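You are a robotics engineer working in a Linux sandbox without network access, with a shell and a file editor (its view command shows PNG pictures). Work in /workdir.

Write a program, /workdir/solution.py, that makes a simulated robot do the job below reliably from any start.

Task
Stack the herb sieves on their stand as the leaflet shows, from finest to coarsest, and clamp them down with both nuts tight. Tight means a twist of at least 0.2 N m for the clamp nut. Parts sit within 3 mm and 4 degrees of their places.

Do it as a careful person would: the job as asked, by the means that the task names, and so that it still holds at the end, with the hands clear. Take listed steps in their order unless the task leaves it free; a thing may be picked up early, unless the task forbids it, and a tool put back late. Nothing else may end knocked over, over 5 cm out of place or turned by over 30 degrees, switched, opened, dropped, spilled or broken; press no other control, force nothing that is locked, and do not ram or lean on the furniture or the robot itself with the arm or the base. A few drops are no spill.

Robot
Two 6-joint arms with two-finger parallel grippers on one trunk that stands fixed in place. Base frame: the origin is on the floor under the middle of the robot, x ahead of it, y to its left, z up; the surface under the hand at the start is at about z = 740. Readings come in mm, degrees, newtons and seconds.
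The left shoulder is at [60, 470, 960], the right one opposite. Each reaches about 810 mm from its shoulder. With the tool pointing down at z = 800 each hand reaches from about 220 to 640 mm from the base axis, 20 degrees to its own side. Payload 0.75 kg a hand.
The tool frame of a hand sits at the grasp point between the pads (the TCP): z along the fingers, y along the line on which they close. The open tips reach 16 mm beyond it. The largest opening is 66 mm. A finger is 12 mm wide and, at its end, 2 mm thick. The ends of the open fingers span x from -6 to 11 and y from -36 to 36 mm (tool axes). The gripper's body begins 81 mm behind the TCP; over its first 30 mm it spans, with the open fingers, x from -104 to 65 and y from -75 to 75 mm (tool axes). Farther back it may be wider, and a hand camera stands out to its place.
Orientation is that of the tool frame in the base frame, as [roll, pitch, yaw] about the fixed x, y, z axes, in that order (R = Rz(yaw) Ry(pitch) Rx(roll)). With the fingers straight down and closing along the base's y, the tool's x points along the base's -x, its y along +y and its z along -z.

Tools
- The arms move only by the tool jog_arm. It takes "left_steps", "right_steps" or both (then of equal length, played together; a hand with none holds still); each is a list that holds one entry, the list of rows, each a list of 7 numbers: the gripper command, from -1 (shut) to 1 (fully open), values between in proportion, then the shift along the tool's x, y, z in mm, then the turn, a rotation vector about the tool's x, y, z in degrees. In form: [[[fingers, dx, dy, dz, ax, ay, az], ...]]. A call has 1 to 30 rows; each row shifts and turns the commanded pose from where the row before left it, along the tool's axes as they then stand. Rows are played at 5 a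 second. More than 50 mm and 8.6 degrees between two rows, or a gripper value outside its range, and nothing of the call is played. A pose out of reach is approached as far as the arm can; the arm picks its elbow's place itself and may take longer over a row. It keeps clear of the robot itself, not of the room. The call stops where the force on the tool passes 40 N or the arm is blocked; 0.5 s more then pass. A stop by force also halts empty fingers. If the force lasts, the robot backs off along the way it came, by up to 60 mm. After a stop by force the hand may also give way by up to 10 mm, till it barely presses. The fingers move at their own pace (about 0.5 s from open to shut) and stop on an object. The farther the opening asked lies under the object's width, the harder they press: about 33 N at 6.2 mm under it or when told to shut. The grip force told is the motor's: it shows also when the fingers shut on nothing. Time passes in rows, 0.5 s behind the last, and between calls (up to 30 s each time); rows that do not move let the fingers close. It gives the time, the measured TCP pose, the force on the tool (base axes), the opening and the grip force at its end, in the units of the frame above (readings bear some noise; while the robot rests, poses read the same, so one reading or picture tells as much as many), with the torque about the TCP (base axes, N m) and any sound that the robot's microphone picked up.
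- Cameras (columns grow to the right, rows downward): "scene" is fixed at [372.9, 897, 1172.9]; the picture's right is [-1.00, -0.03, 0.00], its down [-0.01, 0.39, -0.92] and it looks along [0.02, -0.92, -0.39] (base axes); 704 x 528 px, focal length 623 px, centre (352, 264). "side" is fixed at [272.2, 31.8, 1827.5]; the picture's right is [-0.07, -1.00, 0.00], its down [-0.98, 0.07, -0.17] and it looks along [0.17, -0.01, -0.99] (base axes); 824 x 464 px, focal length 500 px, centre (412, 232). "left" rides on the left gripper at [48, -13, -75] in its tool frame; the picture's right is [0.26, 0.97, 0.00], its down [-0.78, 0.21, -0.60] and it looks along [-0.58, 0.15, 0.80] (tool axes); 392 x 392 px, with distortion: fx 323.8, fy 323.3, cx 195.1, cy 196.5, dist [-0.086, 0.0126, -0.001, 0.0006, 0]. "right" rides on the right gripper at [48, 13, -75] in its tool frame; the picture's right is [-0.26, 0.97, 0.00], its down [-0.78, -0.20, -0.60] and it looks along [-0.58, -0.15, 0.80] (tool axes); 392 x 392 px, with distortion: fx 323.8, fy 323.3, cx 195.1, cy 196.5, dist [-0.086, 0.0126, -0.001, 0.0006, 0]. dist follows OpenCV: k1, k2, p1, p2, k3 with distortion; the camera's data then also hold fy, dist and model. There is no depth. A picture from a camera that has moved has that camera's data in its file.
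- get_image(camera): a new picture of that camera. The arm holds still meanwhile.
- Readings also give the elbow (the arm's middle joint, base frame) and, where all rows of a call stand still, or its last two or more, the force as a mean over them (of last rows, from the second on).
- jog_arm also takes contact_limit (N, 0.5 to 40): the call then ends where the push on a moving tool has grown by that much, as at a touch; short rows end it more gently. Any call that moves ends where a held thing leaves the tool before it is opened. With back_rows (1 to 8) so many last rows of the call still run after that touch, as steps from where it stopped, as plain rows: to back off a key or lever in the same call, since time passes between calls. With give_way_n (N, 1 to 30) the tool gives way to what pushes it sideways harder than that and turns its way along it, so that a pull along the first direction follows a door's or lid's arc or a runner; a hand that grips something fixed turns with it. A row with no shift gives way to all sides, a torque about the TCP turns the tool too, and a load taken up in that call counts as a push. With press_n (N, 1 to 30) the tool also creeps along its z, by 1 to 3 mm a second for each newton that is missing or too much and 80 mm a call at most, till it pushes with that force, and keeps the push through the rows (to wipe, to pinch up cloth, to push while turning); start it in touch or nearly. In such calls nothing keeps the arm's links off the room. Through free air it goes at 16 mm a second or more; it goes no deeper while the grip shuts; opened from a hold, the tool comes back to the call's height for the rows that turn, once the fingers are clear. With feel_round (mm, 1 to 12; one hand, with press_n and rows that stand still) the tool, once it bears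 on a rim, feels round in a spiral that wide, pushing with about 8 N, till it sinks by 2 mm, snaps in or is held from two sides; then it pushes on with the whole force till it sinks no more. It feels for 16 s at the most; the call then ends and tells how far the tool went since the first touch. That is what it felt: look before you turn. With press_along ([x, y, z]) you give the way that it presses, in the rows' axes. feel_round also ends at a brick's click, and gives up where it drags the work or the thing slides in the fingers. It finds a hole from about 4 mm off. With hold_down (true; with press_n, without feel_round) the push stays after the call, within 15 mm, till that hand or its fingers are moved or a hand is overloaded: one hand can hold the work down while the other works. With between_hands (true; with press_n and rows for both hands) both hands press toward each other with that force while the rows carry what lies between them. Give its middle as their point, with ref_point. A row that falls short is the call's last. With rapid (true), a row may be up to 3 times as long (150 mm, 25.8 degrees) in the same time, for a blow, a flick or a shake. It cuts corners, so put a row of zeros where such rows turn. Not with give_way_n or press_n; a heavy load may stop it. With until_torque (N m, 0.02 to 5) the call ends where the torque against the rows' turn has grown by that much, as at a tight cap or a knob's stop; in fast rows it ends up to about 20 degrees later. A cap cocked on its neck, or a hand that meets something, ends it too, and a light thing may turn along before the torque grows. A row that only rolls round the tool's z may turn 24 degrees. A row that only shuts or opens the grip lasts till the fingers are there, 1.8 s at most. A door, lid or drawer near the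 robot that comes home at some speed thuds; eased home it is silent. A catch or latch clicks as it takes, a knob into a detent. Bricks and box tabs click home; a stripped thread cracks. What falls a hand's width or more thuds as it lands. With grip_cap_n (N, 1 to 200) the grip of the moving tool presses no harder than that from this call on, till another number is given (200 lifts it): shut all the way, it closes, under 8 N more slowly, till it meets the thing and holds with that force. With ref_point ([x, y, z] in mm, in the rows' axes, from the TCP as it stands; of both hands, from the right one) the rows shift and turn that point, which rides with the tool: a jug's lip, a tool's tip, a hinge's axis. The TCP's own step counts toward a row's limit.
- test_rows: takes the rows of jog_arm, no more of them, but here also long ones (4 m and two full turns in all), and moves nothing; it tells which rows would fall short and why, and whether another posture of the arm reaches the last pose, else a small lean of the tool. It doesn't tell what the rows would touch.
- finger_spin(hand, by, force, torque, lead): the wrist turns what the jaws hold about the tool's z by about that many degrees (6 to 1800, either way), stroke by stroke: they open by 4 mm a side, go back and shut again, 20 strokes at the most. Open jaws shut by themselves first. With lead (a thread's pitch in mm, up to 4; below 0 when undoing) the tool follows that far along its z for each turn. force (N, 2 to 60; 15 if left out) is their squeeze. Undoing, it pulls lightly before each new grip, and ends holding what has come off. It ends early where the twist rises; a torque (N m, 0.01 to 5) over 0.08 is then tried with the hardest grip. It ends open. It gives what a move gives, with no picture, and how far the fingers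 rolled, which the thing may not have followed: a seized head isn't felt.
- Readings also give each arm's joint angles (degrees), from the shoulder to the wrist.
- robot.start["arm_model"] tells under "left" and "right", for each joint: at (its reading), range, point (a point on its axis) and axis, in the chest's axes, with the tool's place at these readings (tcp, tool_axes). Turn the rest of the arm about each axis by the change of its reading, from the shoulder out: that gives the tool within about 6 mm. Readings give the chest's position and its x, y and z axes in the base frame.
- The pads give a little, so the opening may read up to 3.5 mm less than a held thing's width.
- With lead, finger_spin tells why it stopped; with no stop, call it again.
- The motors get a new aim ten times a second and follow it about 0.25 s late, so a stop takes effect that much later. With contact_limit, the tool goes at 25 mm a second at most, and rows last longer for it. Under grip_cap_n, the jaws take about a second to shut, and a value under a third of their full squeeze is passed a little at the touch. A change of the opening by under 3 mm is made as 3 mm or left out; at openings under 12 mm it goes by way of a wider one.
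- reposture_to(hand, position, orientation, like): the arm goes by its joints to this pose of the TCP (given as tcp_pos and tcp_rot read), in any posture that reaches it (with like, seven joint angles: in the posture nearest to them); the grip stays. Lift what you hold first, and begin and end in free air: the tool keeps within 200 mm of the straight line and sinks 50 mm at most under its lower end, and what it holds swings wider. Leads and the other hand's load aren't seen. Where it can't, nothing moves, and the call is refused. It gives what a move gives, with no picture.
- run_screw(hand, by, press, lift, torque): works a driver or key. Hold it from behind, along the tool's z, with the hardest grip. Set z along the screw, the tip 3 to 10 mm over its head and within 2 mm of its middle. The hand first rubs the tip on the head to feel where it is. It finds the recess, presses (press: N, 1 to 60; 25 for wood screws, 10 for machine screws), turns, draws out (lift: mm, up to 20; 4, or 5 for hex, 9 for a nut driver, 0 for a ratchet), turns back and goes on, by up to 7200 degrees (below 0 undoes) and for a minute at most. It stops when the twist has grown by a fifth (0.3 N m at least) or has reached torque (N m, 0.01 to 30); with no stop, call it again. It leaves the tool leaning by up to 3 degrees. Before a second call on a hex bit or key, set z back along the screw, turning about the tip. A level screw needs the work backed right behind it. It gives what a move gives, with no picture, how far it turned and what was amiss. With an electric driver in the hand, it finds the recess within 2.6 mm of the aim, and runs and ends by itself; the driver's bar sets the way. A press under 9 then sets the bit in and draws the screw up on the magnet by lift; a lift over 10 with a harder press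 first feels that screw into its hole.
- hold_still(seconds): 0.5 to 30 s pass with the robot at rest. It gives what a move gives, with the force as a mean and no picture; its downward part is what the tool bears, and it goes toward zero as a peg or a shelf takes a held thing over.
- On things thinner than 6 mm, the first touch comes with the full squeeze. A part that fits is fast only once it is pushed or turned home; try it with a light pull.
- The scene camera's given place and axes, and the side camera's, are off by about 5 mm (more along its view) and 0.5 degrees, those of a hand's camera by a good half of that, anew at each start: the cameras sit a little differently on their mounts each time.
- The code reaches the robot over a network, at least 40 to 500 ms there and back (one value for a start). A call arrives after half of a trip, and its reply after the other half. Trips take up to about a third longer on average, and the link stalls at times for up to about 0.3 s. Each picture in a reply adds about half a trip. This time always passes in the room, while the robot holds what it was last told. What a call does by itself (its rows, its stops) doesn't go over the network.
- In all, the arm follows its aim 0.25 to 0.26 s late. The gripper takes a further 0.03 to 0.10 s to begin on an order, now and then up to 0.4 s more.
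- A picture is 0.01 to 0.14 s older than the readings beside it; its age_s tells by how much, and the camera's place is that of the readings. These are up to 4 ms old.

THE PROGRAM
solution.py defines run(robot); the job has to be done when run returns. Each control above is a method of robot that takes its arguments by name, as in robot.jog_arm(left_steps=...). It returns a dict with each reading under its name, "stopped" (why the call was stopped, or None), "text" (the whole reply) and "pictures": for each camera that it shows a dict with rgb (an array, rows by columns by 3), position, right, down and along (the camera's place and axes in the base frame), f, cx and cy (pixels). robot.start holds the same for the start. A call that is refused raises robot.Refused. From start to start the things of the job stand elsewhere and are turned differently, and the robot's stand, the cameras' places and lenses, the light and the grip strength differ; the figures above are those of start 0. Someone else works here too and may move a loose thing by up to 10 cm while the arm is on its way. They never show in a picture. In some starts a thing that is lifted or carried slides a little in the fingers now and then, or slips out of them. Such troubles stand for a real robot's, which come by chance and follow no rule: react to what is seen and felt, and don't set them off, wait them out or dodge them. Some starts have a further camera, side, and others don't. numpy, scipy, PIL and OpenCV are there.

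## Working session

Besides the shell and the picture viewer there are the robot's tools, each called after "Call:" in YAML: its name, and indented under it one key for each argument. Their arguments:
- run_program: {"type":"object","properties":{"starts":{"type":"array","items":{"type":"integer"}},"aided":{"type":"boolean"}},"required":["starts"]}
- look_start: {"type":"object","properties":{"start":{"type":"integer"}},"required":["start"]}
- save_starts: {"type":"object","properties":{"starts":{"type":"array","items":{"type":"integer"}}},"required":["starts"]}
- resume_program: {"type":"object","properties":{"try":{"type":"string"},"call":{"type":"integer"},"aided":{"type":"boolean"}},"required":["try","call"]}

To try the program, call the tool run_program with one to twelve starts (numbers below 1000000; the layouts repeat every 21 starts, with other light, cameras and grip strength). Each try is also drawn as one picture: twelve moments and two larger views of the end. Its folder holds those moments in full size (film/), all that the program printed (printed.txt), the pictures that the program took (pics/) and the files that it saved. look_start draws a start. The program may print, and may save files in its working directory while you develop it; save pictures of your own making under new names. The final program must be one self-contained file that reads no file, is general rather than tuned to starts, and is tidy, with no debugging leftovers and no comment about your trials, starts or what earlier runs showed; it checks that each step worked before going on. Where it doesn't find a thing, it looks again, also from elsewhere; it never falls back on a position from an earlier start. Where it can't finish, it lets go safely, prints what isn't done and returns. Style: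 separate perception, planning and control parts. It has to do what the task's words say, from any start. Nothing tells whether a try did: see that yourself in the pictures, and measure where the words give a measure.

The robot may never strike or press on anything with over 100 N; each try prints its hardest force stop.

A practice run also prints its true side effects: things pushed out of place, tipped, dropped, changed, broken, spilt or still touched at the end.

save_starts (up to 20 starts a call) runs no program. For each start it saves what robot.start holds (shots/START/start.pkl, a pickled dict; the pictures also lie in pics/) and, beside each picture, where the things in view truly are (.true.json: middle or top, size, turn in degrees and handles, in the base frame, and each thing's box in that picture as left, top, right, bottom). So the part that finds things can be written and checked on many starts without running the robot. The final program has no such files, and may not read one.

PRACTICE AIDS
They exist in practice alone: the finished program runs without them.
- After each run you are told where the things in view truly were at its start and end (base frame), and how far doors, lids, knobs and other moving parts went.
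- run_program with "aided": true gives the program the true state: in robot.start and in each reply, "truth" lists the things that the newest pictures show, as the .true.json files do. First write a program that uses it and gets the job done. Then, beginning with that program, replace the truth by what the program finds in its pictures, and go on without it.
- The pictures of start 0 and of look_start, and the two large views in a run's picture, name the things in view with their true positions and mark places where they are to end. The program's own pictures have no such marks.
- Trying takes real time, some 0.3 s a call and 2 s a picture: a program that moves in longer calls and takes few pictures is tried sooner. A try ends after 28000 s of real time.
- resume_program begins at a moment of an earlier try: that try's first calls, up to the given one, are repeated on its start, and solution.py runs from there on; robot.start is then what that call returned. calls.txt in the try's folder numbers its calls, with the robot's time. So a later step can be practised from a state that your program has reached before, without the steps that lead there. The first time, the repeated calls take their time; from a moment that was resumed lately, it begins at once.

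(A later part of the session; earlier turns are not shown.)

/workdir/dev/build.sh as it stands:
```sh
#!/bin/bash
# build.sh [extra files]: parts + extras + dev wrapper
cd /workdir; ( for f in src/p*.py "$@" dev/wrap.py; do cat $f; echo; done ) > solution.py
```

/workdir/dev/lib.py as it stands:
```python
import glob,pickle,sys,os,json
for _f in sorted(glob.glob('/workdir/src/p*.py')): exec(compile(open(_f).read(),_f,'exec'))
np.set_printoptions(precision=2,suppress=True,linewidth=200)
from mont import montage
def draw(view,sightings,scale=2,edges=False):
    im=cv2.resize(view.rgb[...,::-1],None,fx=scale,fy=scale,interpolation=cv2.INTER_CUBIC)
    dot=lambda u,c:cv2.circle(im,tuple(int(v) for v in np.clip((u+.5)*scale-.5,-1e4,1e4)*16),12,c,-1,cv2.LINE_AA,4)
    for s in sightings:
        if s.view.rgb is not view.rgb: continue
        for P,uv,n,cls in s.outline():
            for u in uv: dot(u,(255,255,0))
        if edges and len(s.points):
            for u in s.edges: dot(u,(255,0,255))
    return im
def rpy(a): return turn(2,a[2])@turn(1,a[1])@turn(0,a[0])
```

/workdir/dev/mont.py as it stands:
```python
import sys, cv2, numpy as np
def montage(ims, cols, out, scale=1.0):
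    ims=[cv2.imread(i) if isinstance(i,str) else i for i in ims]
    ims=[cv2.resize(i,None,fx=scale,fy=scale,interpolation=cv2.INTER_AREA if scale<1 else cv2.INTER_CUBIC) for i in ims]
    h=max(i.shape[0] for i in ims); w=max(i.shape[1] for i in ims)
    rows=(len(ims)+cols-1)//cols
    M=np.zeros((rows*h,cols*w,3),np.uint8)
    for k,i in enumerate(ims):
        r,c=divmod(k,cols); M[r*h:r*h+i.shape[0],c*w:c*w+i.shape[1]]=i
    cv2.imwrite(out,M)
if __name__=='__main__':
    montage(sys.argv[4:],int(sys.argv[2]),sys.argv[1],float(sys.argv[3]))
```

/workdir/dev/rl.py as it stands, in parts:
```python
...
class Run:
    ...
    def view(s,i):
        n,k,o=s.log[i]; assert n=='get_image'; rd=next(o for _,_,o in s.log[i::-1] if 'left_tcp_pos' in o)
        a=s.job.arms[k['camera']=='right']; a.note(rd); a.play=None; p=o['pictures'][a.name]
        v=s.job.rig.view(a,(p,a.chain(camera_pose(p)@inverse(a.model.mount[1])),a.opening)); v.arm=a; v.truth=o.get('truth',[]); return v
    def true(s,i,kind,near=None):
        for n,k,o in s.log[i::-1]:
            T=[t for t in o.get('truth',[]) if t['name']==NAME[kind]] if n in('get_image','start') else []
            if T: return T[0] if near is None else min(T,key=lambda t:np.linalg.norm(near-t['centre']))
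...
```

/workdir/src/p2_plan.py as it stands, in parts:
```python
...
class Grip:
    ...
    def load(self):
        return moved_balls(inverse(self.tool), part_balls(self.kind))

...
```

View /workdir/start0/pics/000_scene.png

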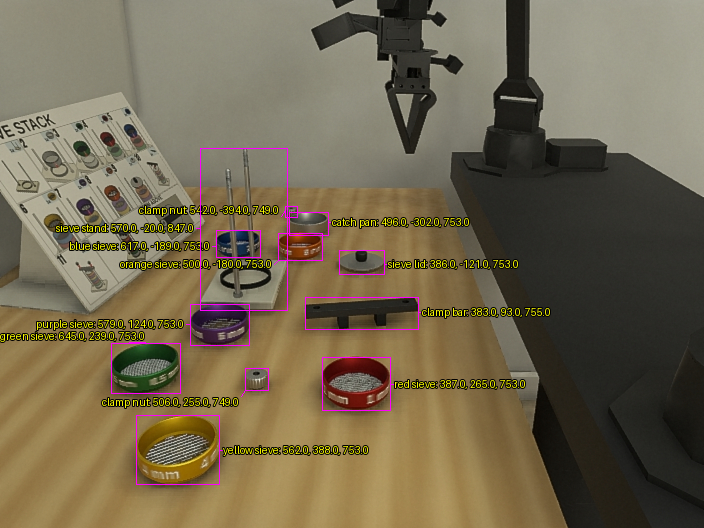

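```bash
cd /workdir && cat dev/dry.py && ls runs | tail -30 && ls dev && python3 - <<'E'
import json,glob
for s in range(21):
    T={}
    for f in glob.glob(f'shots/{s}/pics/*.true.json')+glob.glob(f'shots/{s}/*.true.json'):
        d=json.load(open(f))
        for t in (d if isinstance(d,list) else d.get('things',d.get('truth',[]))):
            T.setdefault(t['name'],{})[tuple(round(x) for x in t['centre'][:2])]=t.get('turn')
    print(s,{k:v for k,v in T.items() if k in('sieve stand','clamp bar','clamp nut')})
E
```

```text
"""Dry run of the job with perception replaced by the truth."""
import sys,os; sys.path.insert(0,'/workdir/dev')
import mock,t4,lib,truth
from lib import *
G=lib.__dict__
def setup(n):
    robot=mock.Mock(n); w,_=t4.true_world(n); job=Job(robot); job.world=w
    for a in job.arms: a.friction.state[:]=[0,.03]; a.wood=np.array([.2,-.4])
    jog=robot.jog_arm; calls=[0,0]
    def j(**k):
        o=jog(**k); calls[0]+=1; calls[1]+=max(len(v[0]) for v in k.values() if isinstance(v,list))
        for a in job.arms:
            if a.asked_opening>0: o[a.name+'_opening']=a.asked_opening
            else: o[a.name+'_opening']=job.held[a][1].width if job.held[a] else job._w
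        return o
    robot.jog_arm=j
    take=job.take
    def take2(thing,move): job._w=move.grip.width; take(thing,move); job._w=8
    job.take=take2; job.confirm=lambda a,t:True; job._w=8
    class V:
        def __init__(s,a): s.hand=[a.tool(),Slack(0,0,0,0,0,0),np.eye(4)]
        def behind(s,*a): return s
    job.rig.view=lambda a,t=None:V(a)
    job.in_hand=lambda a:inverse(job.held[a][1].tool)
    def find(s,loose=None,*a):
        if loose: s.parts.insert(0,loose)
        return True
    StackFit.find=find
    notes=[]; G['report']=G['checkpoint']=lambda *a:None; G['TRIES']=1; G['note']=lambda *a:notes.append(' '.join(map(str,a)))
    for a in job.arms: job.rig.move({a:[a.model.solve(mirrored(a,*SURVEY[-1]))]})
    return job,calls,notes
def go(n,skip):
    job,calls,notes=setup(n); G['begin']=lambda r:job
    if skip:
        for k in STACK_ORDER: job.world.one(k).seat=shift(z=LEVELS[k])
        job.world.place_stand(job.world.one('stand').place)
    try: run(None); print(n,'ok',calls,end=' ')
    except Failure as f:
        import traceback; print(n,'FAIL',f,[x.name for x in traceback.extract_tb(f.__traceback__)][3:],end=' ')
    print('; '.join(x for x in notes if not x.startswith((' ','rods')) and (skip or x.startswith('carry'))))
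if __name__=='__main__':
    np.set_printoptions(precision=0)
    for n in map(int,sys.argv[2:]): go(n,sys.argv[1]=='end')
007_start2
007_start4
007_start9
008_start6
009_start6
010_start0
010_start2
010_start4
011_start0
012_start1
012_start12
012_start3
012_start5
012_start7
012_start8
013_start0
013_start2
013_start5
014_start0
014_start2
014_start5
014_start9
015_start0
015_start10
015_start13
015_start14
015_start15
015_start2
015_start5
015_start9
a1.py
a2.py
a3.py
a4.py
a5.py
base.py
build.sh
cam.py
data.py
dry.py
e1.py
e2.py
e3.py
e4.py
e5.py
e6.py
f1.py
lib.py
mock.py
mont.py
replay.py
rl.py
see.py
t1.py
t2.py
t3.py
t4.py
t5.py
t6.py
truth.py
wrap.py
x1.py
z1.py
z2.py
z3.py
z4.py
z5.py
z6.py
z7.py
z8.py
0 {'clamp bar': {(383, 93): None}, 'clamp nut': {(506, 255): None, (542, -394): None}, 'sieve stand': {(570, -20): None}}
1 {'clamp bar': {(372, -132): None}, 'clamp nut': {(514, 354): None, (572, -427): None}, 'sieve stand': {(570, -20): None}}
2 {'clamp bar': {(420, 71): None}, 'clamp nut': {(523, 320): None, (610, 84): None}, 'sieve stand': {(520, 80): None}}
3 {'clamp bar': {(411, 58): None}, 'clamp nut': {(372, 287): None, (284, -270): None}, 'sieve stand': {(520, 30): None}}
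4 {'clamp bar': {(377, -43): None}, 'clamp nut': {(558, 245): None, (527, -324): None}, 'sieve stand': {(570, 30): None}}
5 {'clamp bar': {(653, -165): None}, 'clamp nut': {(386, 4): None, (618, -292): None}, 'sieve stand': {(520, -170): None}}
6 {'clamp bar': {(362, -201): None}, 'clamp nut': {(569, -30): None, (305, -146): None}, 'sieve stand': {(520, -170): None}}
7 {'clamp bar': {(406, -150): None}, 'clamp nut': {(376, 233): None, (456, -400): None}, 'sieve stand': {(520, 30): None}}
8 {'clamp bar': {(416, -92): None}, 'clamp nut': {(405, 91): None, (524, -423): None}, 'sieve stand': {(520, -70): None}}
9 {'clamp bar': {(368, -126): None}, 'clamp nut': {(418, 265): None, (332, -66): None}, 'sieve stand': {(520, 30): None}}
10 {'clamp bar': {(415, -173): None}, 'clamp nut': {(420, 105): None, (598, -443): None}, 'sieve stand': {(570, -70): None}}
11 {'clamp bar': {(396, 52): None}, 'clamp nut': {(488, 433): None, (455, -189): None}, 'sieve stand': {(520, 30): None}}
12 {'clamp bar': {(362, 374): None}, 'clamp nut': {(610, 444): None, (667, 120): None}, 'sieve stand': {(520, 130): None}}
13 {'clamp bar': {(432, 32): None}, 'clamp nut': {(541, 195): None, (600, -256): None}, 'sieve stand': {(520, 30): None}}
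14 {'clamp bar': {(285, 41): None}, 'clamp nut': {(470, 269): None, (505, -496): None}, 'sieve stand': {(570, -20): None}}
15 {'clamp bar': {(414, 243): None}, 'clamp nut': {(643, 181): None, (461, -161): None}, 'sieve stand': {(520, 80): None}}
16 {'clamp bar': {(679, 232): None}, 'clamp nut': {(512, 391): None, (379, -283): None}, 'sieve stand': {(520, 30): None}}
17 {'clamp bar': {(431, 71): None}, 'clamp nut': {(379, 406): None, (368, -353): None}, 'sieve stand': {(520, 30): None}}
18 {'clamp bar': {(459, 214): None}, 'clamp nut': {(551, 212): None, (597, -190): None}, 'sieve stand': {(620, 30): None}}
19 {'clamp bar': {(316, -60): None}, 'clamp nut': {(487, 367): None, (297, -137): None}, 'sieve stand': {(520, 30): None}}
20 {'clamp bar': {(471, 13): None}, 'clamp nut': {(336, 58): None, (508, -332): None}, 'sieve stand': {(570, 30): None}}
```

```bash
cd /workdir && ls runs/015_start9 | grep cp; ls runs/015_start2 | grep cp; cat > dev/resume.sh <<'E'
#!/bin/bash
# resume.sh RUN CALL [extra files]: build with that checkpoint
cd /workdir; f=runs/$1/cp$(printf %04d $2).bin; shift; shift
echo "RESUME='$(base64 -w0 $f)'" > /tmp/resume.py
dev/build.sh /tmp/resume.py "$@"; wc -c solution.py
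E
chmod +x dev/resume.sh; dev/resume.sh 015_start9 391; cat dev/rl.py dev/replay.py dev/lib.py
```

```text
cp0050.bin
cp0082.bin
cp0117.bin
cp0152.bin
cp0193.bin
cp0239.bin
cp0285.bin
cp0323.bin
cp0391.bin
cp0051.bin
cp0083.bin
cp0116.bin
cp0147.bin
cp0180.bin
cp0220.bin
cp0261.bin
cp0310.bin
cp0349.bin
142604 solution.py
"""Loads a logged run with the calibration of its first checkpoint."""
from lib import *
import lib,io,zlib
NAME={'pan':'catch pan','lid':'sieve lid','bar':'clamp bar','nut':'clamp nut','stand':'sieve stand',**{c:c+' sieve' for c in SIEVES}}
MID={'pan':13,'lid':13.5,'bar':15.5,'nut':9,'stand':107,**{c:13 for c in SIEVES}}
class U(pickle.Unpickler):
    def persistent_load(s,i): return None if i=='robot' else lib.__dict__[i[2:]]
def cp(path): return U(io.BytesIO(zlib.decompress(open(path,'rb').read()))).load()
class Run:
    def __init__(s,run,base=None):
        s.dir=f'/workdir/runs/{run}'; s.log=pickle.load(open(s.dir+'/log.pkl','rb'))
        s.job=cp(base or sorted(glob.glob(s.dir+'/cp*.bin'))[0])
        s.reports=[(int(f[1:5]),*f[6:-4].split('_')) for f in sorted(os.listdir(s.dir)) if f.endswith('.jpg')]
    def view(s,i):
        n,k,o=s.log[i]; assert n=='get_image'; rd=next(o for _,_,o in s.log[i::-1] if 'left_tcp_pos' in o)
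        a=s.job.arms[k['camera']=='right']; a.note(rd); a.play=None; p=o['pictures'][a.name]
        v=s.job.rig.view(a,(p,a.chain(camera_pose(p)@inverse(a.model.mount[1])),a.opening)); v.arm=a; v.truth=o.get('truth',[]); return v
    def true(s,i,kind,near=None):
        for n,k,o in s.log[i::-1]:
            T=[t for t in o.get('truth',[]) if t['name']==NAME[kind]] if n in('get_image','start') else []
            if T: return T[0] if near is None else min(T,key=lambda t:np.linalg.norm(near-t['centre']))
def mid(kind,place): return transform(place,[0,0,MID[kind]])
"""Feeds a log's replies to solution.py for as long as it makes the same kinds of calls."""
import sys,runpy,os,pickle,shutil
run=sys.argv[1]; log=pickle.load(open(f'/workdir/runs/{run}/log.pkl','rb'))
class End(BaseException): pass
class R:
    Refused=type('Refused',(Exception,),{}); start=log[0][2]; i=0
    def __getattr__(s,n):
        def f(**k):
            s.i+=1
            if s.i>=len(log) or log[s.i][0]!=n or k.get('camera')!=log[s.i][1].get('camera'): raise End(f'diverged at {s.i}: {n}')
            return log[s.i][2]
        return f
shutil.rmtree('/tmp/rp',ignore_errors=True); os.makedirs('/tmp/rp'); os.chdir('/tmp/rp')
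try: runpy.run_path('/workdir/solution.py')['run'](R())
except End as e: print(e)
import glob,pickle,sys,os,json
for _f in sorted(glob.glob('/workdir/src/p*.py')): exec(compile(open(_f).read(),_f,'exec'))
np.set_printoptions(precision=2,suppress=True,linewidth=200)
from mont import montage
def draw(view,sightings,scale=2,edges=False):
    im=cv2.resize(view.rgb[...,::-1],None,fx=scale,fy=scale,interpolation=cv2.INTER_CUBIC)
    dot=lambda u,c:cv2.circle(im,tuple(int(v) for v in np.clip((u+.5)*scale-.5,-1e4,1e4)*16),12,c,-1,cv2.LINE_AA,4)
    for s in sightings:
        if s.view.rgb is not view.rgb: continue
        for P,uv,n,cls in s.outline():
            for u in uv: dot(u,(255,255,0))
        if edges and len(s.points):
            for u in s.edges: dot(u,(255,0,255))
    return im
def rpy(a): return turn(2,a[2])@turn(1,a[1])@turn(0,a[0])
```

Call:
resume_program:
  try: "015_start9"
  call: 391
  aided: true

```text
start 9: the program ran to its end; ended at 1497 s after 669 calls; force stops 1, the hardest at 62 N; side effects: none; picture: runs/016_start9/film.png
truly, at the start (base frame, mm): catch pan middle [497.0, -246.0, 753.0], turned 99.0 degrees; green sieve middle [324.0, 129.0, 753.0], turned 83.0 degrees; red sieve middle [510.0, 229.0, 753.0], turned -99.0 degrees; blue sieve middle [561.0, -364.0, 753.0], turned 90.0 degrees; yellow sieve middle [683.0, 259.0, 753.0], turned 113.0 degrees; purple sieve middle [693.0, 114.0, 753.0], turned 106.0 degrees; orange sieve middle [567.0, -129.0, 753.0], turned 170.0 degrees; sieve lid middle [609.0, -239.0, 753.0], turned 169.0 degrees; clamp bar middle [368.0, -126.0, 755.0], turned -169.0 degrees; clamp nut middle [418.0, 265.0, 749.0], turned -132.0 degrees; clamp nut middle [332.0, -66.0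, 749.0], turned 78.0 degrees; sieve stand middle [520.0, 30.0, 847.0], turned -90.0 degrees
truly, at the end (base frame, mm): catch pan middle [376.0, 2.0, 772.0], turned 35.0 degrees; green sieve middle [375.0, 2.0, 791.0], turned -10.0 degrees; red sieve middle [375.0, 1.0, 810.0], turned -158.0 degrees; blue sieve middle [375.0, 2.0, 829.0], turned -177.0 degrees; yellow sieve middle [376.0, 2.0, 848.0], turned 106.0 degrees; purple sieve middle [377.0, 2.0, 867.0], turned 115.0 degrees; orange sieve middle [377.0, 2.0, 886.0], turned 93.0 degrees; sieve lid middle [377.0, 3.0, 905.0], turned -147.0 degrees; clamp bar middle [377.0, 3.0, 917.0], turned -93.0 degrees; clamp nut middle [380.0, 66.0, 949.0], turned 21.0 degrees; clamp nut middle [372.0, -62.0, 949.0], turned -150.0 degrees; sieve stand middle [376.0, 2.0, 847.0], turned -94.0 degrees; leaflet middle [781.0, -211.0, 873.0], turned -90.0 degrees
6   ! the nut has moved
228   ! the nut does not go in
289   ! the nut does not show over the stand
346   ! the nut does not show over the stand
468   ! the nut has moved
512   ! the nut does not show over the stand
665   ! the nut does not sit right
669   ! a move was stopped: stopped in row 15 (right hand): the force on the tool passed its limit at 62 N (the readings are from after the stop); the commanded pose is now the measured one
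669   ! no hand can bring the nut to its place
669   ! no hand can bring the nut to its place

    return step(*arguments)
  File "solution.py", line 1799, in mount
    raise Failure(f"no hand can bring the {thing.kind} to its place")
<run_path>.Failure: no hand can bring the nut to its place

calls 669 pics 205 cpu 209
```

```bash
cd /workdir/runs/016_start9 && cut -c1-190 report.txt; ls | grep -v jpg
```

```text
0 # carry nut right 10 [ 419.5 -158. ]
3  confirm nut 0/64 all 0/64 | err [-37.9 -56.6   0. ] at [372.0, -9.0, 749.0] tilt 0
6 #   ! the nut has moved
6 # carry nut right 10 [ 491.9 -109.2]
9  confirm nut 43/64 all 43/64 | err [0.6 0.5 0.2] at [372.0, -9.0, 749.0] tilt 0
20  hand nut 39/47 all 39/47 | err [ 6.7  1.5 -6. ] at [489.0, -109.0, 799.0] tilt 0
25 # cp
31  stand stand 28/59 all 303/452 | err [ 1.2 -1.4  0.2] at [520.0, 30.0, 847.0] tilt 0
34  stand stand 35/67 all 260/459 | err [ 0.8 -1.2 -0.4] at [520.0, 30.0, 847.0] tilt 0
38 # rods [7.8, 7.8]
43  stand stand 32/56 all 590/927 | err [ 1.5 -0.3  0. ] at [376.0, 2.0, 847.0] tilt 0
43 # cp
43 # bar right 20 0
47  confirm bar 77/78 all 77/78 | err [ 1.2  0.7 -0.3] at [368.0, -126.0, 755.0] tilt 0
56  stand stand 96/120 all 352/508 | err [ 1.9  0.2 -0. ] at [376.0, 2.0, 847.0] tilt 0
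60 # cp
62  held bar 43/44 all 470/613 rel [  2.    0.1 206.2] lean 1.2 | err [ 0.6  0.2 -0.3] tilt 1
66  held bar 43/43 all 461/599 rel [  1.   -0.1 203.2] lean 0.1 | err [-0.2 -0.1 -0.3] tilt 1
74  held bar 42/43 all 456/590 rel [  0.4   0.1 196. ] lean 0.1 | err [ 0.3  0.  -0.5] tilt 1
74 # cp
77  held bar 37/37 all 431/559 rel [ -0.1   1.1 161.3] lean 0.4 | err [-0.2 -0.1 -0.2] tilt 1
77 #   in [ 1.   0.4 -0.7  0.2 -0.3  0.2]
81  seated bar 62/66 all 475/621 rel [  0.2   1.2 161.1] lean 0.5 | err [-1.   0.1 -0.4] tilt 0
82 # cp
82 # nut left 0 0
86  confirm nut 46/64 all 46/64 | err [ 1.  -0.6  0.5] at [418.0, 265.0, 749.0] tilt 0
94  stand stand 77/79 all 138/157 | err [ 2.6  1.7 -0.2] at [376.0, 2.0, 847.0] tilt 0
97 # cp
99  held nut 28/39 all 437/634 rel [  4.   65.3 227.8] lean 5.5 | err [-2.6  0.8  2.8] tilt 0
103  held nut 27/39 all 452/638 rel [  5.8  63.1 221.8] lean 0.7 | err [-2.4  1.4  1.8] tilt 5
113  held nut 31/39 all 454/651 rel [  6.6  62.3 217.2] lean 7.5 | err [-1.3  1.5  2.1] tilt 5
117  held nut 29/39 all 425/619 rel [  2.9  64.5 218.5] lean 8.4 | err [-2.5  1.6  3.4] tilt 3
128  held nut 28/39 all 457/650 rel [  5.7  63.1 216.7] lean 2.9 | err [-1.5  1.7  1.7] tilt 5
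131  held nut 27/38 all 447/637 rel [  5.5  62.5 215.8] lean 12.7 | err [-1.4  2.1  2.6] tilt 11
131 #   in [-0.9 -0.7 15.7  8.6 -9.4  0.3]
134  held nut 28/40 all 467/662 rel [  8.5  57.9 224.1] lean 15.8 | err [-1.4  0.9  0.8] tilt 12
137  held nut 27/43 all 337/557 rel [  0.2  68.6 221.3] lean 23.2 | err [-3.7  3.  -3.5] tilt 27
144  held nut 25/39 all 407/584 rel [  7.   60.  222.7] lean 21.3 | err [-1.2  0.8  0.1] tilt 5
151  held nut 26/44 all 355/575 rel [  1.1  68.7 214.5] lean 13.9 | err [-5.2  4.7 -2.8] tilt 26
158  held nut 23/38 all 443/633 rel [  6.8  60.6 223.4] lean 7.8 | err [-3.2  1.8  1.3] tilt 12
161  held nut 27/39 all 404/599 rel [  2.9  64.1 214. ] lean 11.2 | err [-3.9  3.2  3.8] tilt 27
161 #   in [ 0.7  1.8 13.8  8.9 -6.8 -0.1]
164  held nut 25/39 all 423/631 rel [  8.2  58.9 220.4] lean 1.1 | err [-0.1 -0.9 -3.6] tilt 27
168  held nut 21/38 all 414/616 rel [  3.5  64.4 226.4] lean 2.5 | err [-1.3  0.7  1.4] tilt 27
174  held nut 30/47 all 424/633 rel [ -1.3  69.3 210. ] lean 15.1 | err [-5.6  4.9 -6.3] tilt 26
185  held nut 27/39 all 359/501 rel [ 12.8  56.  229.6] lean 27.2 | err [ 0.4 -0.2  2.6] tilt 12
196  held nut 27/42 all 352/537 rel [ -0.9  69.2 213.7] lean 17.8 | err [-3.   3.4 -3.7] tilt 37
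199  held nut 27/40 all 426/621 rel [  2.4  64.6 209.2] lean 2.7 | err [-3.3  2.8  1.2] tilt 19
199 #   in [ 1.1  2.4  9.   2.7 -0.1 -0.1]
202  held nut 18/38 all 450/658 rel [  5.1  63.2 228.2] lean 5.4 | err [-1.8  2.   1.1] tilt 19
205  held nut 18/38 all 420/638 rel [  3.3  63.2 225. ] lean 6.6 | err [-2.1  2.7  1.9] tilt 24
210  held nut 21/38 all 433/616 rel [  4.7  62.2 215.3] lean 6.6 | err [-3.   2.3  0.3] tilt 18
221  held nut 25/42 all 412/634 rel [  4.   64.9 213.3] lean 2.1 | err [-3.8  3.1 -3.7] tilt 24
224  held nut 20/38 all 452/656 rel [  8.   59.7 223.4] lean 8.3 | err [-1.3  0.5  2.3] tilt 23
227  held nut 26/39 all 398/585 rel [  1.8  64.2 210.7] lean 10.5 | err [-3.9  2.7  2.5] tilt 28
227 #   in [ 0.5  2.9 10.6  9.7 -4.  -0.4]
228 #   ! the nut does not go in
234  hand nut 24/39 all 24/39 | err [ 4.   1.3 -1. ] at [280.0, 110.0, 800.0] tilt 26
239 # nut left 20 0
244  confirm nut 35/64 all 35/64 | err [ 2.5 -3.  -3.1] at [278.0, 108.0, 752.0] tilt 43
251  stand stand 75/78 all 140/153 | err [ 2.9  0.9 -0.1] at [376.0, 2.0, 847.0] tilt 0
255 # cp
257  held nut 28/46 all 321/436 rel [  5.6  64.7 227.5] lean 2.3 | err [ 1.7 -3.5 -6.5] tilt 36
260  held nut 28/45 all 323/436 rel [  8.2  59.  221.9] lean 8.4 | err [ 4.3 -6.9 -8.2] tilt 37
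269  held nut 31/49 all 353/523 rel [ -1.1  70.1 217.2] lean 6.6 | err [-1.7  0.6 -8.9] tilt 29
279  held nut 20/43 all 300/402 rel [ 13.3  53.8 218.6] lean 8.6 | err [  6.4 -10.   -7.5] tilt 36
286  held nut 32/46 all 390/579 rel [ -2.5  71.5 219.9] lean 6.2 | err [-1.2 -1.  -6.2] tilt 27
289  held nut 28/48 all 287/426 rel [  8.6  63.1 205.8] lean 2.8 | err [  1.5  -2.1 -10.2] tilt 18
289 #   ! the nut does not show over the stand
294  hand nut 33/41 all 33/41 | err [ 0.9 -6.3 -2.8] at [290.0, 115.0, 809.0] tilt 19
300 # nut left 0 0
305  confirm nut 43/64 all 43/64 | err [ 1.4 -0.4  0.1] at [286.0, 113.0, 749.0] tilt 0
316  stand stand 74/78 all 134/152 | err [ 2.9  1.7 -0.2] at [376.0, 2.0, 847.0] tilt 0
321 # cp
323  held nut 28/40 all 413/615 rel [  2.4  65.7 225.9] lean 4.4 | err [-2.4  1.4  2.9] tilt 1
326  held nut 28/41 all 431/642 rel [  3.6  62.7 223.6] lean 4.5 | err [-2.4  1.7  2.5] tilt 4
331  held nut 32/41 all 448/634 rel [  5.5  64.1 218.5] lean 6.5 | err [-2.1  1.4  2.5] tilt 4
336  held nut 31/41 all 441/630 rel [  4.5  63.7 217.6] lean 0.8 | err [-1.7  1.8  2.6] tilt 5
339  held nut 27/39 all 431/608 rel [  6.8  60.9 213.9] lean 4.6 | err [-2.8  1.7  1.8] tilt 16
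339 #   in [-2.3 -2.2 13.7 -2.7  3.7  0.2]
342  held nut 23/40 all 430/619 rel [  7.5  58.4 226.7] lean 9.8 | err [-2.   1.1  0.6] tilt 16
346  held nut 16/40 all 412/645 rel [  9.   58.8 218.3] lean 5.2 | err [ 1.1 -3.6 -3.7] tilt 25
346 #   ! the nut does not show over the stand
353  hand nut 23/41 all 23/41 | err [ 0.5 -1.9 -0.7] at [279.0, 111.0, 801.0] tilt 23
358 # nut left 20 0
362  confirm nut 44/64 all 44/64 | err [ 1.6 -1.1 -0.4] at [274.0, 109.0, 749.0] tilt 0
370  stand stand 75/77 all 137/146 | err [ 2.5  1.2 -0.1] at [376.0, 2.0, 847.0] tilt 0
374 # cp
376  held nut 30/45 all 325/419 rel [  4.5  66.3 230.4] lean 3.3 | err [-2.4  2.1  1.4] tilt 0
379  held nut 27/46 all 313/412 rel [  5.2  63.9 221.8] lean 1.3 | err [-2.   1.8  1.8] tilt 3
382  held nut 27/46 all 294/381 rel [  4.8  63.5 217.7] lean 0.7 | err [-2.4  1.6  1.7] tilt 4
385  held nut 23/45 all 284/363 rel [  9.8  59.3 214.2] lean 8.3 | err [-1.2  1.4  1.1] tilt 9
385 #   in [-3.9 -5.6 14.1 -6.4  5.4  0.3]
388  held nut 26/42 all 318/385 rel [ 12.3  55.9 226.6] lean 9.7 | err [ 1.4 -1.8  1.5] tilt 9
392  held nut 23/48 all 339/509 rel [  0.5  67.4 220.9] lean 2.4 | err [-1.4  0.4 -1.1] tilt 19
402  held nut 32/46 all 325/456 rel [  5.1  64.2 217.5] lean 17.8 | err [ 0.5 -0.8  0.1] tilt 17
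409  held nut 30/48 all 328/394 rel [  3.8  64.3 216.9] lean 17.9 | err [-1.8  2.6 -0.6] tilt 1
415  held nut 27/43 all 318/435 rel [  4.8  60.  221.2] lean 3.3 | err [-1.1 -1.5  4.2] tilt 17
418  held nut 27/48 all 290/449 rel [  4.2  64.2 204.8] lean 4.5 | err [-1.6  2.2 -1.2] tilt 16
418 #   in [ 1.   0.6  4.6 -3.4 -2.9 -0.7]
421  held nut 31/45 all 329/459 rel [  4.2  65.2 226. ] lean 16.3 | err [ 1.   0.1 -0.4] tilt 16
424  held nut 26/48 all 326/395 rel [  2.6  65.1 223.3] lean 15.1 | err [-2.9  3.  -0. ] tilt 1
433  held nut 33/46 all 313/444 rel [  6.1  62.3 215.8] lean 15.2 | err [ 0.4 -0.3 -0.6] tilt 15
440  held nut 27/48 all 333/392 rel [  3.3  65.2 217.9] lean 15.7 | err [-2.3  3.  -0.4] tilt 1
451  held nut 34/46 all 314/416 rel [  6.2  61.8 217.3] lean 15.4 | err [ 0.6 -0.8 -0.1] tilt 14
454  held nut 34/44 all 293/371 rel [  1.9  65.7 201.3] lean 2.0 | err [-2.1  1.3  1.3] tilt 0
454 #   in [ 1.4  2.5  1.4  1.  -1.8 -0.1]
458  seated nut 46/64 all 291/348 rel [  3.4  64.  200.3] lean 2.1 | err [-0.3  0.1  0.3] tilt 0
459 # cp
459 # nut right 10 0
465  confirm nut 26/64 all 26/64 | err [8.1 2.1 0.4] at [482.0, -112.0, 749.0] tilt 0
468 #   ! the nut has moved
468 # nut right 10 0
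472  confirm nut 45/64 all 45/64 | err [0.8 0.7 0.5] at [482.0, -112.0, 749.0] tilt 0
480  stand stand 16/24 all 123/148 | err [ 1.2 -0.1 -0.1] at [376.0, 2.0, 847.0] tilt 0
484 # cp
486  held nut 35/46 all 332/472 rel [  0.5 -59.4 225.9] lean 2.6 | err [ 3.1  3.1 -4.2] tilt 0
489  held nut 40/50 all 398/578 rel [ -1.9 -62.8 219.4] lean 1.9 | err [ 4.7  3.1 -6.6] tilt 2
498  held nut 26/44 all 368/548 rel [-10.1 -67.9 226.8] lean 6.8 | err [-1.2 -1.7  1.8] tilt 3
509  held nut 28/45 all 290/403 rel [ -2.8 -63.2 217.8] lean 0.5 | err [-2.  -1.3  1.8] tilt 4
512  held nut 16/43 all 261/371 rel [ -1.9 -58.6 212.2] lean 10.7 | err [-2.2 -2.1  0. ] tilt 17
512 #   ! the nut does not show over the stand
518  hand nut 17/44 all 17/44 | err [ 1.9 -0.1 -1.9] at [277.0, -111.0, 798.0] tilt 24
523 # nut right 0 0
528  confirm nut 44/64 all 44/64 | err [1.2 1.5 1. ] at [282.0, -114.0, 749.0] tilt 0
537  stand stand 36/49 all 201/265 | err [ 1.5 -0.1  0. ] at [376.0, 2.0, 847.0] tilt 0
540 # cp
542  held nut 33/45 all 518/723 rel [ -2.8 -61.8 219.1] lean 1.3 | err [ 1.8  1.  -4.9] tilt 0
546  held nut 33/44 all 510/724 rel [ -4.4 -64.5 225.3] lean 0.9 | err [ 1.4  0.4 -4.7] tilt 1
557  held nut 34/44 all 506/720 rel [ -3.3 -62.  216.6] lean 0.5 | err [ 1.6  1.8 -5.4] tilt 1
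561  held nut 28/44 all 501/708 rel [ -4.  -64.4 218.2] lean 0.4 | err [ 0.8  0.4 -4.8] tilt 1
571  held nut 30/44 all 519/718 rel [ -3.1 -61.  220.8] lean 0.2 | err [ 1.7  0.8 -4.2] tilt 1
574  held nut 33/44 all 485/715 rel [ -1.9 -61.4 202.7] lean 3.6 | err [ 1.9  1.9 -6.3] tilt 1
574 #   in [ 2.2 -1.7  2.6  0.5 -3.6 -0.1]
577  held nut 34/44 all 492/701 rel [ -3.7 -64.3 224.6] lean 1.5 | err [ 2.1  1.3 -5.4] tilt 1
579  held nut 33/44 all 501/701 rel [ -4.1 -63.9 225.3] lean 2.0 | err [ 0.8  1.6 -4.7] tilt 1
587  held nut 31/44 all 485/693 rel [ -3.1 -64.  217.8] lean 1.4 | err [ 1.6  1.  -4.2] tilt 1
592  held nut 27/44 all 491/690 rel [ -3.8 -63.7 218.1] lean 1.8 | err [ 0.7  0.3 -2.9] tilt 1
595  held nut 35/44 all 494/704 rel [ -1.  -58.4 208.4] lean 1.1 | err [ 2.6  2.3 -5.6] tilt 2
595 #   in [ 5.3 -2.1  8.3 -0.2 -1.1  0.2]
598  held nut 35/44 all 506/712 rel [ -0.8 -56.6 227.6] lean 1.5 | err [ 0.9  0.9 -5.4] tilt 2
602  held nut 37/44 all 507/718 rel [ -2.8 -62.4 224.4] lean 0.6 | err [ 1.9  1.3 -5.6] tilt 1
608  held nut 33/44 all 513/723 rel [ -4.3 -63.7 218.8] lean 4.2 | err [ 1.8  0.9 -3.2] tilt 1
619  held nut 31/45 all 473/655 rel [ -4.3 -62.1 218.8] lean 3.0 | err [ 0.5  1.2 -3.2] tilt 5
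623  held nut 36/45 all 447/653 rel [ -3.  -63.2 212.5] lean 5.1 | err [ 1.4  1.1 -7.5] tilt 7
626  held nut 34/44 all 494/709 rel [ -2.5 -63.2 207.9] lean 2.9 | err [ 2.   0.8 -5.1] tilt 2
626 #   in [ 0.2 -1.3  7.8 -2.3  1.8  0.1]
629  held nut 32/44 all 492/693 rel [ -2.  -64.3 228.2] lean 3.3 | err [ 1.2  0.8 -4.8] tilt 2
632  held nut 37/44 all 480/674 rel [ -2.  -63.  223.5] lean 0.1 | err [ 1.7  0.8 -4.5] tilt 1
642  held nut 31/44 all 490/683 rel [ -3.6 -63.5 218.4] lean 4.6 | err [ 0.6  0.8 -2.6] tilt 1
653  held nut 34/44 all 467/665 rel [ -3.  -62.9 213.2] lean 3.3 | err [ 1.2  1.3 -5.8] tilt 6
658  held nut 37/44 all 466/663 rel [ -3.8 -64.  216.4] lean 1.1 | err [ 1.   0.8 -4.6] tilt 3
661  held nut 34/44 all 464/662 rel [ -2.  -62.3 202.2] lean 0.7 | err [ 1.7  1.6 -4.8] tilt 2
661 #   in [ 1.3 -1.4  2.1 -0.4  0.6  0.1]
665  seated nut 44/64 all 533/739 rel [ -3.  -63.5 200. ] lean 4.0 | err [ 0.3 -0.1 -0. ] tilt 0
665 #   ! the nut does not sit right
665 # nut right 10 0
668  confirm nut 43/64 all 43/64 | err [ 2.  -0.  -0.2] at [372.0, -62.0, 949.0] tilt 0
669 #   ! a move was stopped: stopped in row 15 (right hand): the force on the tool passed its limit at 62 N (the readings are from after the stop); the commanded pose is now the measured on
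669 #   ! no hand can bring the nut to its place
669 #   ! no hand can bring the nut to its place
calls.txt
cp0025.bin
cp0043.bin
cp0060.bin
cp0074.bin
cp0082.bin
cp0097.bin
cp0255.bin
cp0321.bin
cp0374.bin
cp0459.bin
cp0484.bin
cp0540.bin
film
film.png
log.pkl
pics
printed.txt
report.txt
solution.py
```

View /workdir/runs/016_start9/film.png

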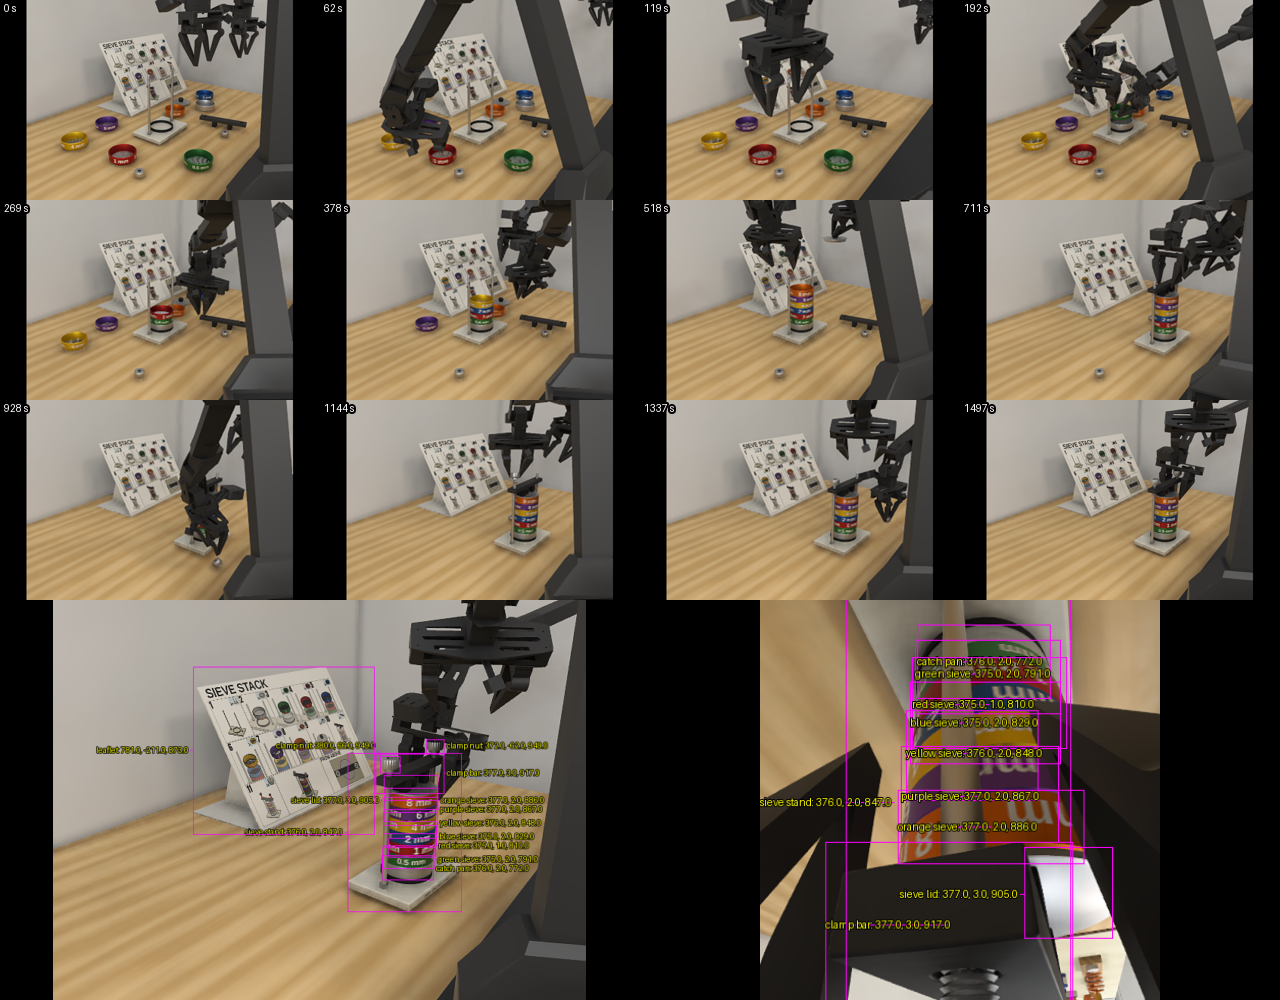

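```bash
cd /workdir/runs/016_start9 && python3 /workdir/dev/mont.py /tmp/m.png 1 0.8 r0099_held_nut.jpg r0542_held_nut.jpg
```

```text
(no output)
```

View /tmp/m.png

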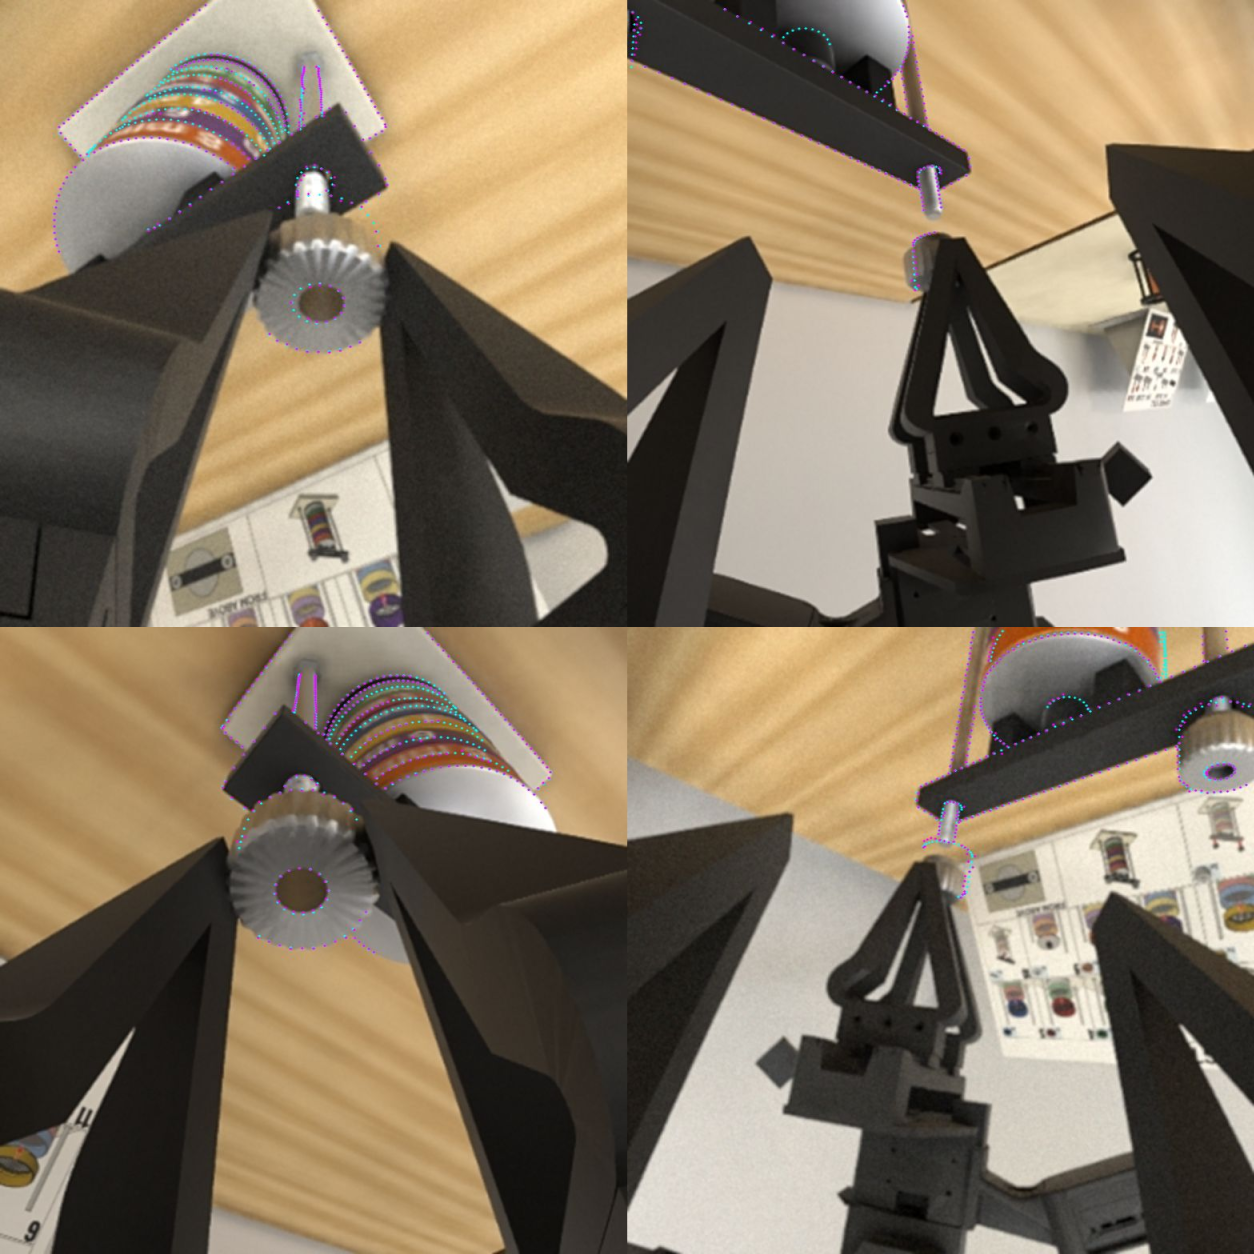

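```bash
cd /workdir/dev && cat > n1.py <<'E'
from rl import *
R=Run('016_start9')
ims=[]
def crop(i,c,h=48,s=4):
    v=R.view(i); x,y=int(c[0]),int(c[1]); im=np.pad(v.rgb,((h,h),(h,h),(0,0)))[y:y+2*h,x:x+2*h]
    return cv2.resize(im[...,::-1],(400,400),interpolation=cv2.INTER_CUBIC)
def at(i,j,h):
    v=R.view(i); T=[t for t in v.truth if t['name']=='clamp nut']; t=min(T,key=lambda t:np.linalg.norm(np.array(t['centre'][:2])-j)); b=t['box']; print(i,t)
    return crop(i,((b[0]+b[2])/2,(b[1]+b[3])/2),h)
print([ (i,k['camera']) for i,(n,k,o) in enumerate(R.log) if n=='get_image' and i in range(455,545)])
ims=[at(98,(380,66),60),at(541,(372,-62),60),at(457,(380,66),56),at(458,(380,66),30),at(542,(380,66),36),at(86,(418,265),44)]
cv2.imwrite('/tmp/m.png',np.vstack([np.hstack(ims[:3]),np.hstack(ims[3:])]))
E
python3 n1.py
```

```text
[(457, 'left'), (458, 'right'), (465, 'right'), (468, 'right'), (472, 'right'), (480, 'left'), (485, 'right'), (486, 'left'), (488, 'right'), (489, 'left'), (497, 'right'), (498, 'left'), (508, 'right'), (509, 'left'), (511, 'right'), (512, 'left'), (518, 'right'), (528, 'right'), (537, 'left'), (541, 'right'), (542, 'left')]Traceback (most recent call last):
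  File "/workdir/dev/n1.py", line 11, in <module>
    ims=[at(98,(380,66),60),at(541,(372,-62),60),at(457,(380,66),56),at(458,(380,66),30),at(542,(380,66),36),at(86,(418,265),44)]
         ~~^^^^^^^^^^^^^^^^
  File "/workdir/dev/n1.py", line 8, in at
    v=R.view(i); T=[t for t in v.truth if t['name']=='clamp nut']; t=min(T,key=lambda t:np.linalg.norm(np.array(t['centre'][:2])-j)); b=t['box']; print(i,t)
                                                                                                                                        ~^^^^^^^
KeyError: 'box'
```

View /tmp/m.png

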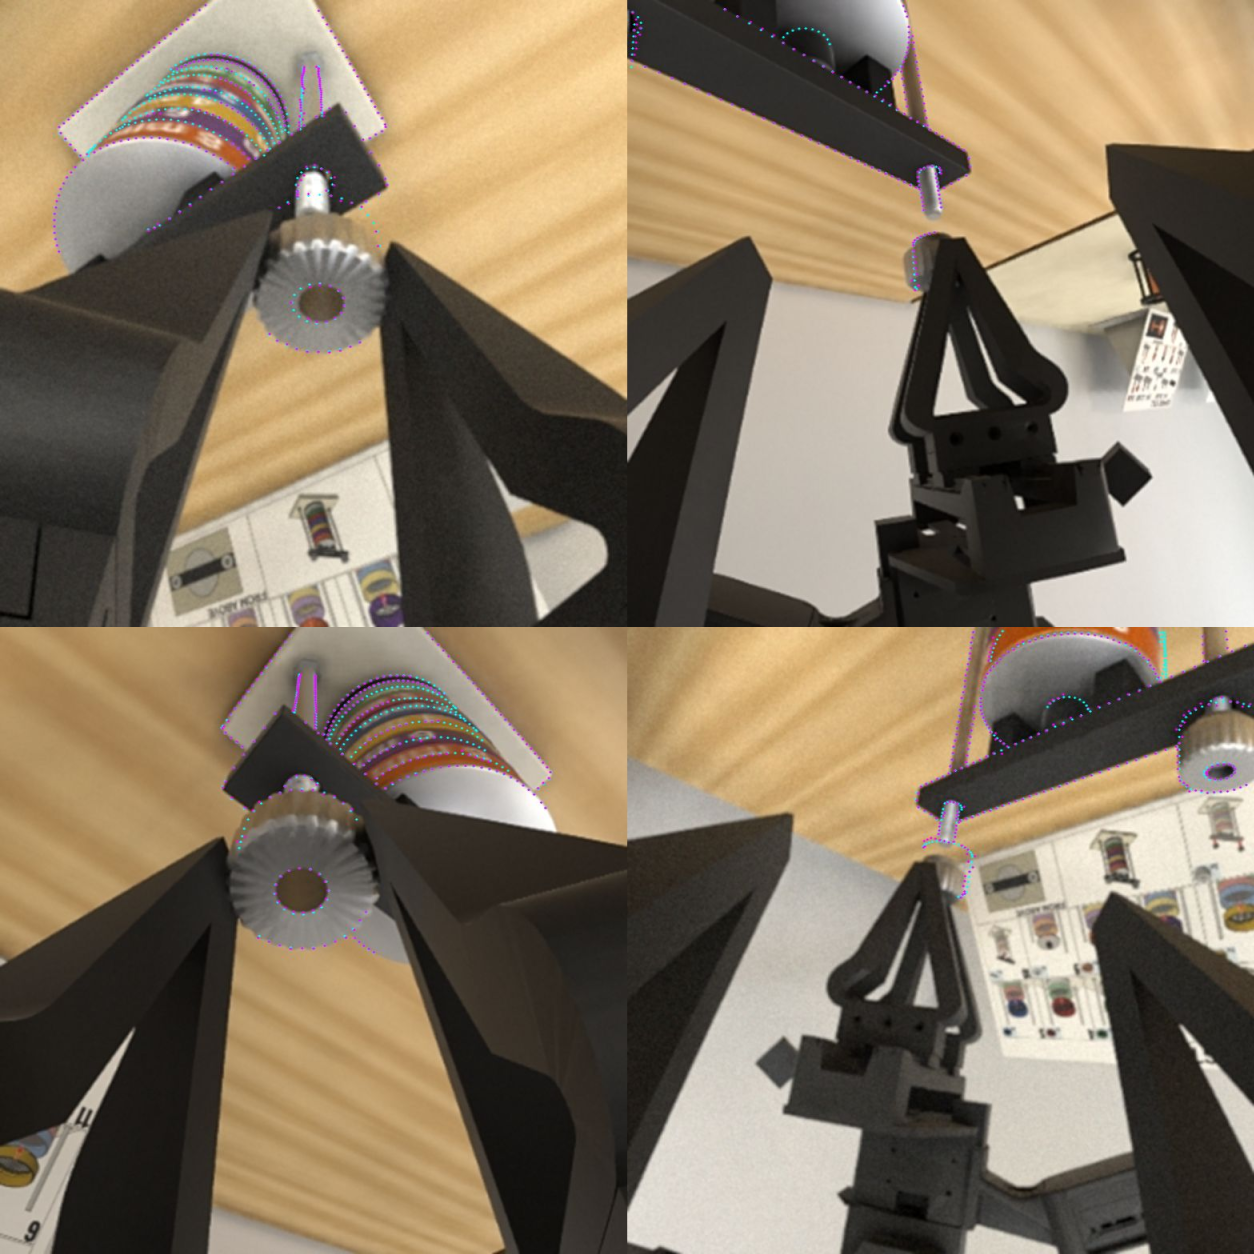

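```bash
cd /workdir/dev && sed -i "s/b=t\['box'\]; print(i,t)/print(i,t)/; s/return crop(i,((b\[0\]+b\[2\])\/2,(b\[1\]+b\[3\])\/2),h)/return crop(i,v.pixels(np.array(t['centre'],float)),h)/; /^print/d" n1.py && python3 n1.py | cut -c1-250 && mv /tmp/m.png /tmp/m2.png
```

```text
98 {'name': 'clamp nut', 'centre': [383.0, 66.0, 974.0], 'size': [27.0, 25.0, 18.0], 'yaw': -155.0, 'tilt': 0, 'foot_top_z': [964.0, 983.0]}
541 {'name': 'clamp nut', 'centre': [371.0, -61.0, 973.0], 'size': [27.0, 25.0, 18.0], 'yaw': -138.0, 'tilt': 0, 'foot_top_z': [964.0, 982.0]}
457 {'name': 'clamp nut', 'centre': [380.0, 66.0, 949.0], 'size': [27.0, 25.0, 18.0], 'yaw': 21.0, 'tilt': 0, 'foot_top_z': [940.0, 958.0]}
458 {'name': 'clamp nut', 'centre': [380.0, 66.0, 949.0], 'size': [27.0, 25.0, 18.0], 'yaw': 21.0, 'tilt': 0, 'foot_top_z': [940.0, 958.0]}
542 {'name': 'clamp nut', 'centre': [380.0, 66.0, 949.0], 'size': [27.0, 25.0, 18.0], 'yaw': 21.0, 'tilt': 0, 'foot_top_z': [940.0, 958.0]}
86 {'name': 'clamp nut', 'centre': [418.0, 265.0, 749.0], 'size': [27.0, 25.0, 18.0], 'yaw': -132.0, 'tilt': 0, 'foot_top_z': [740.0, 758.0]}
```

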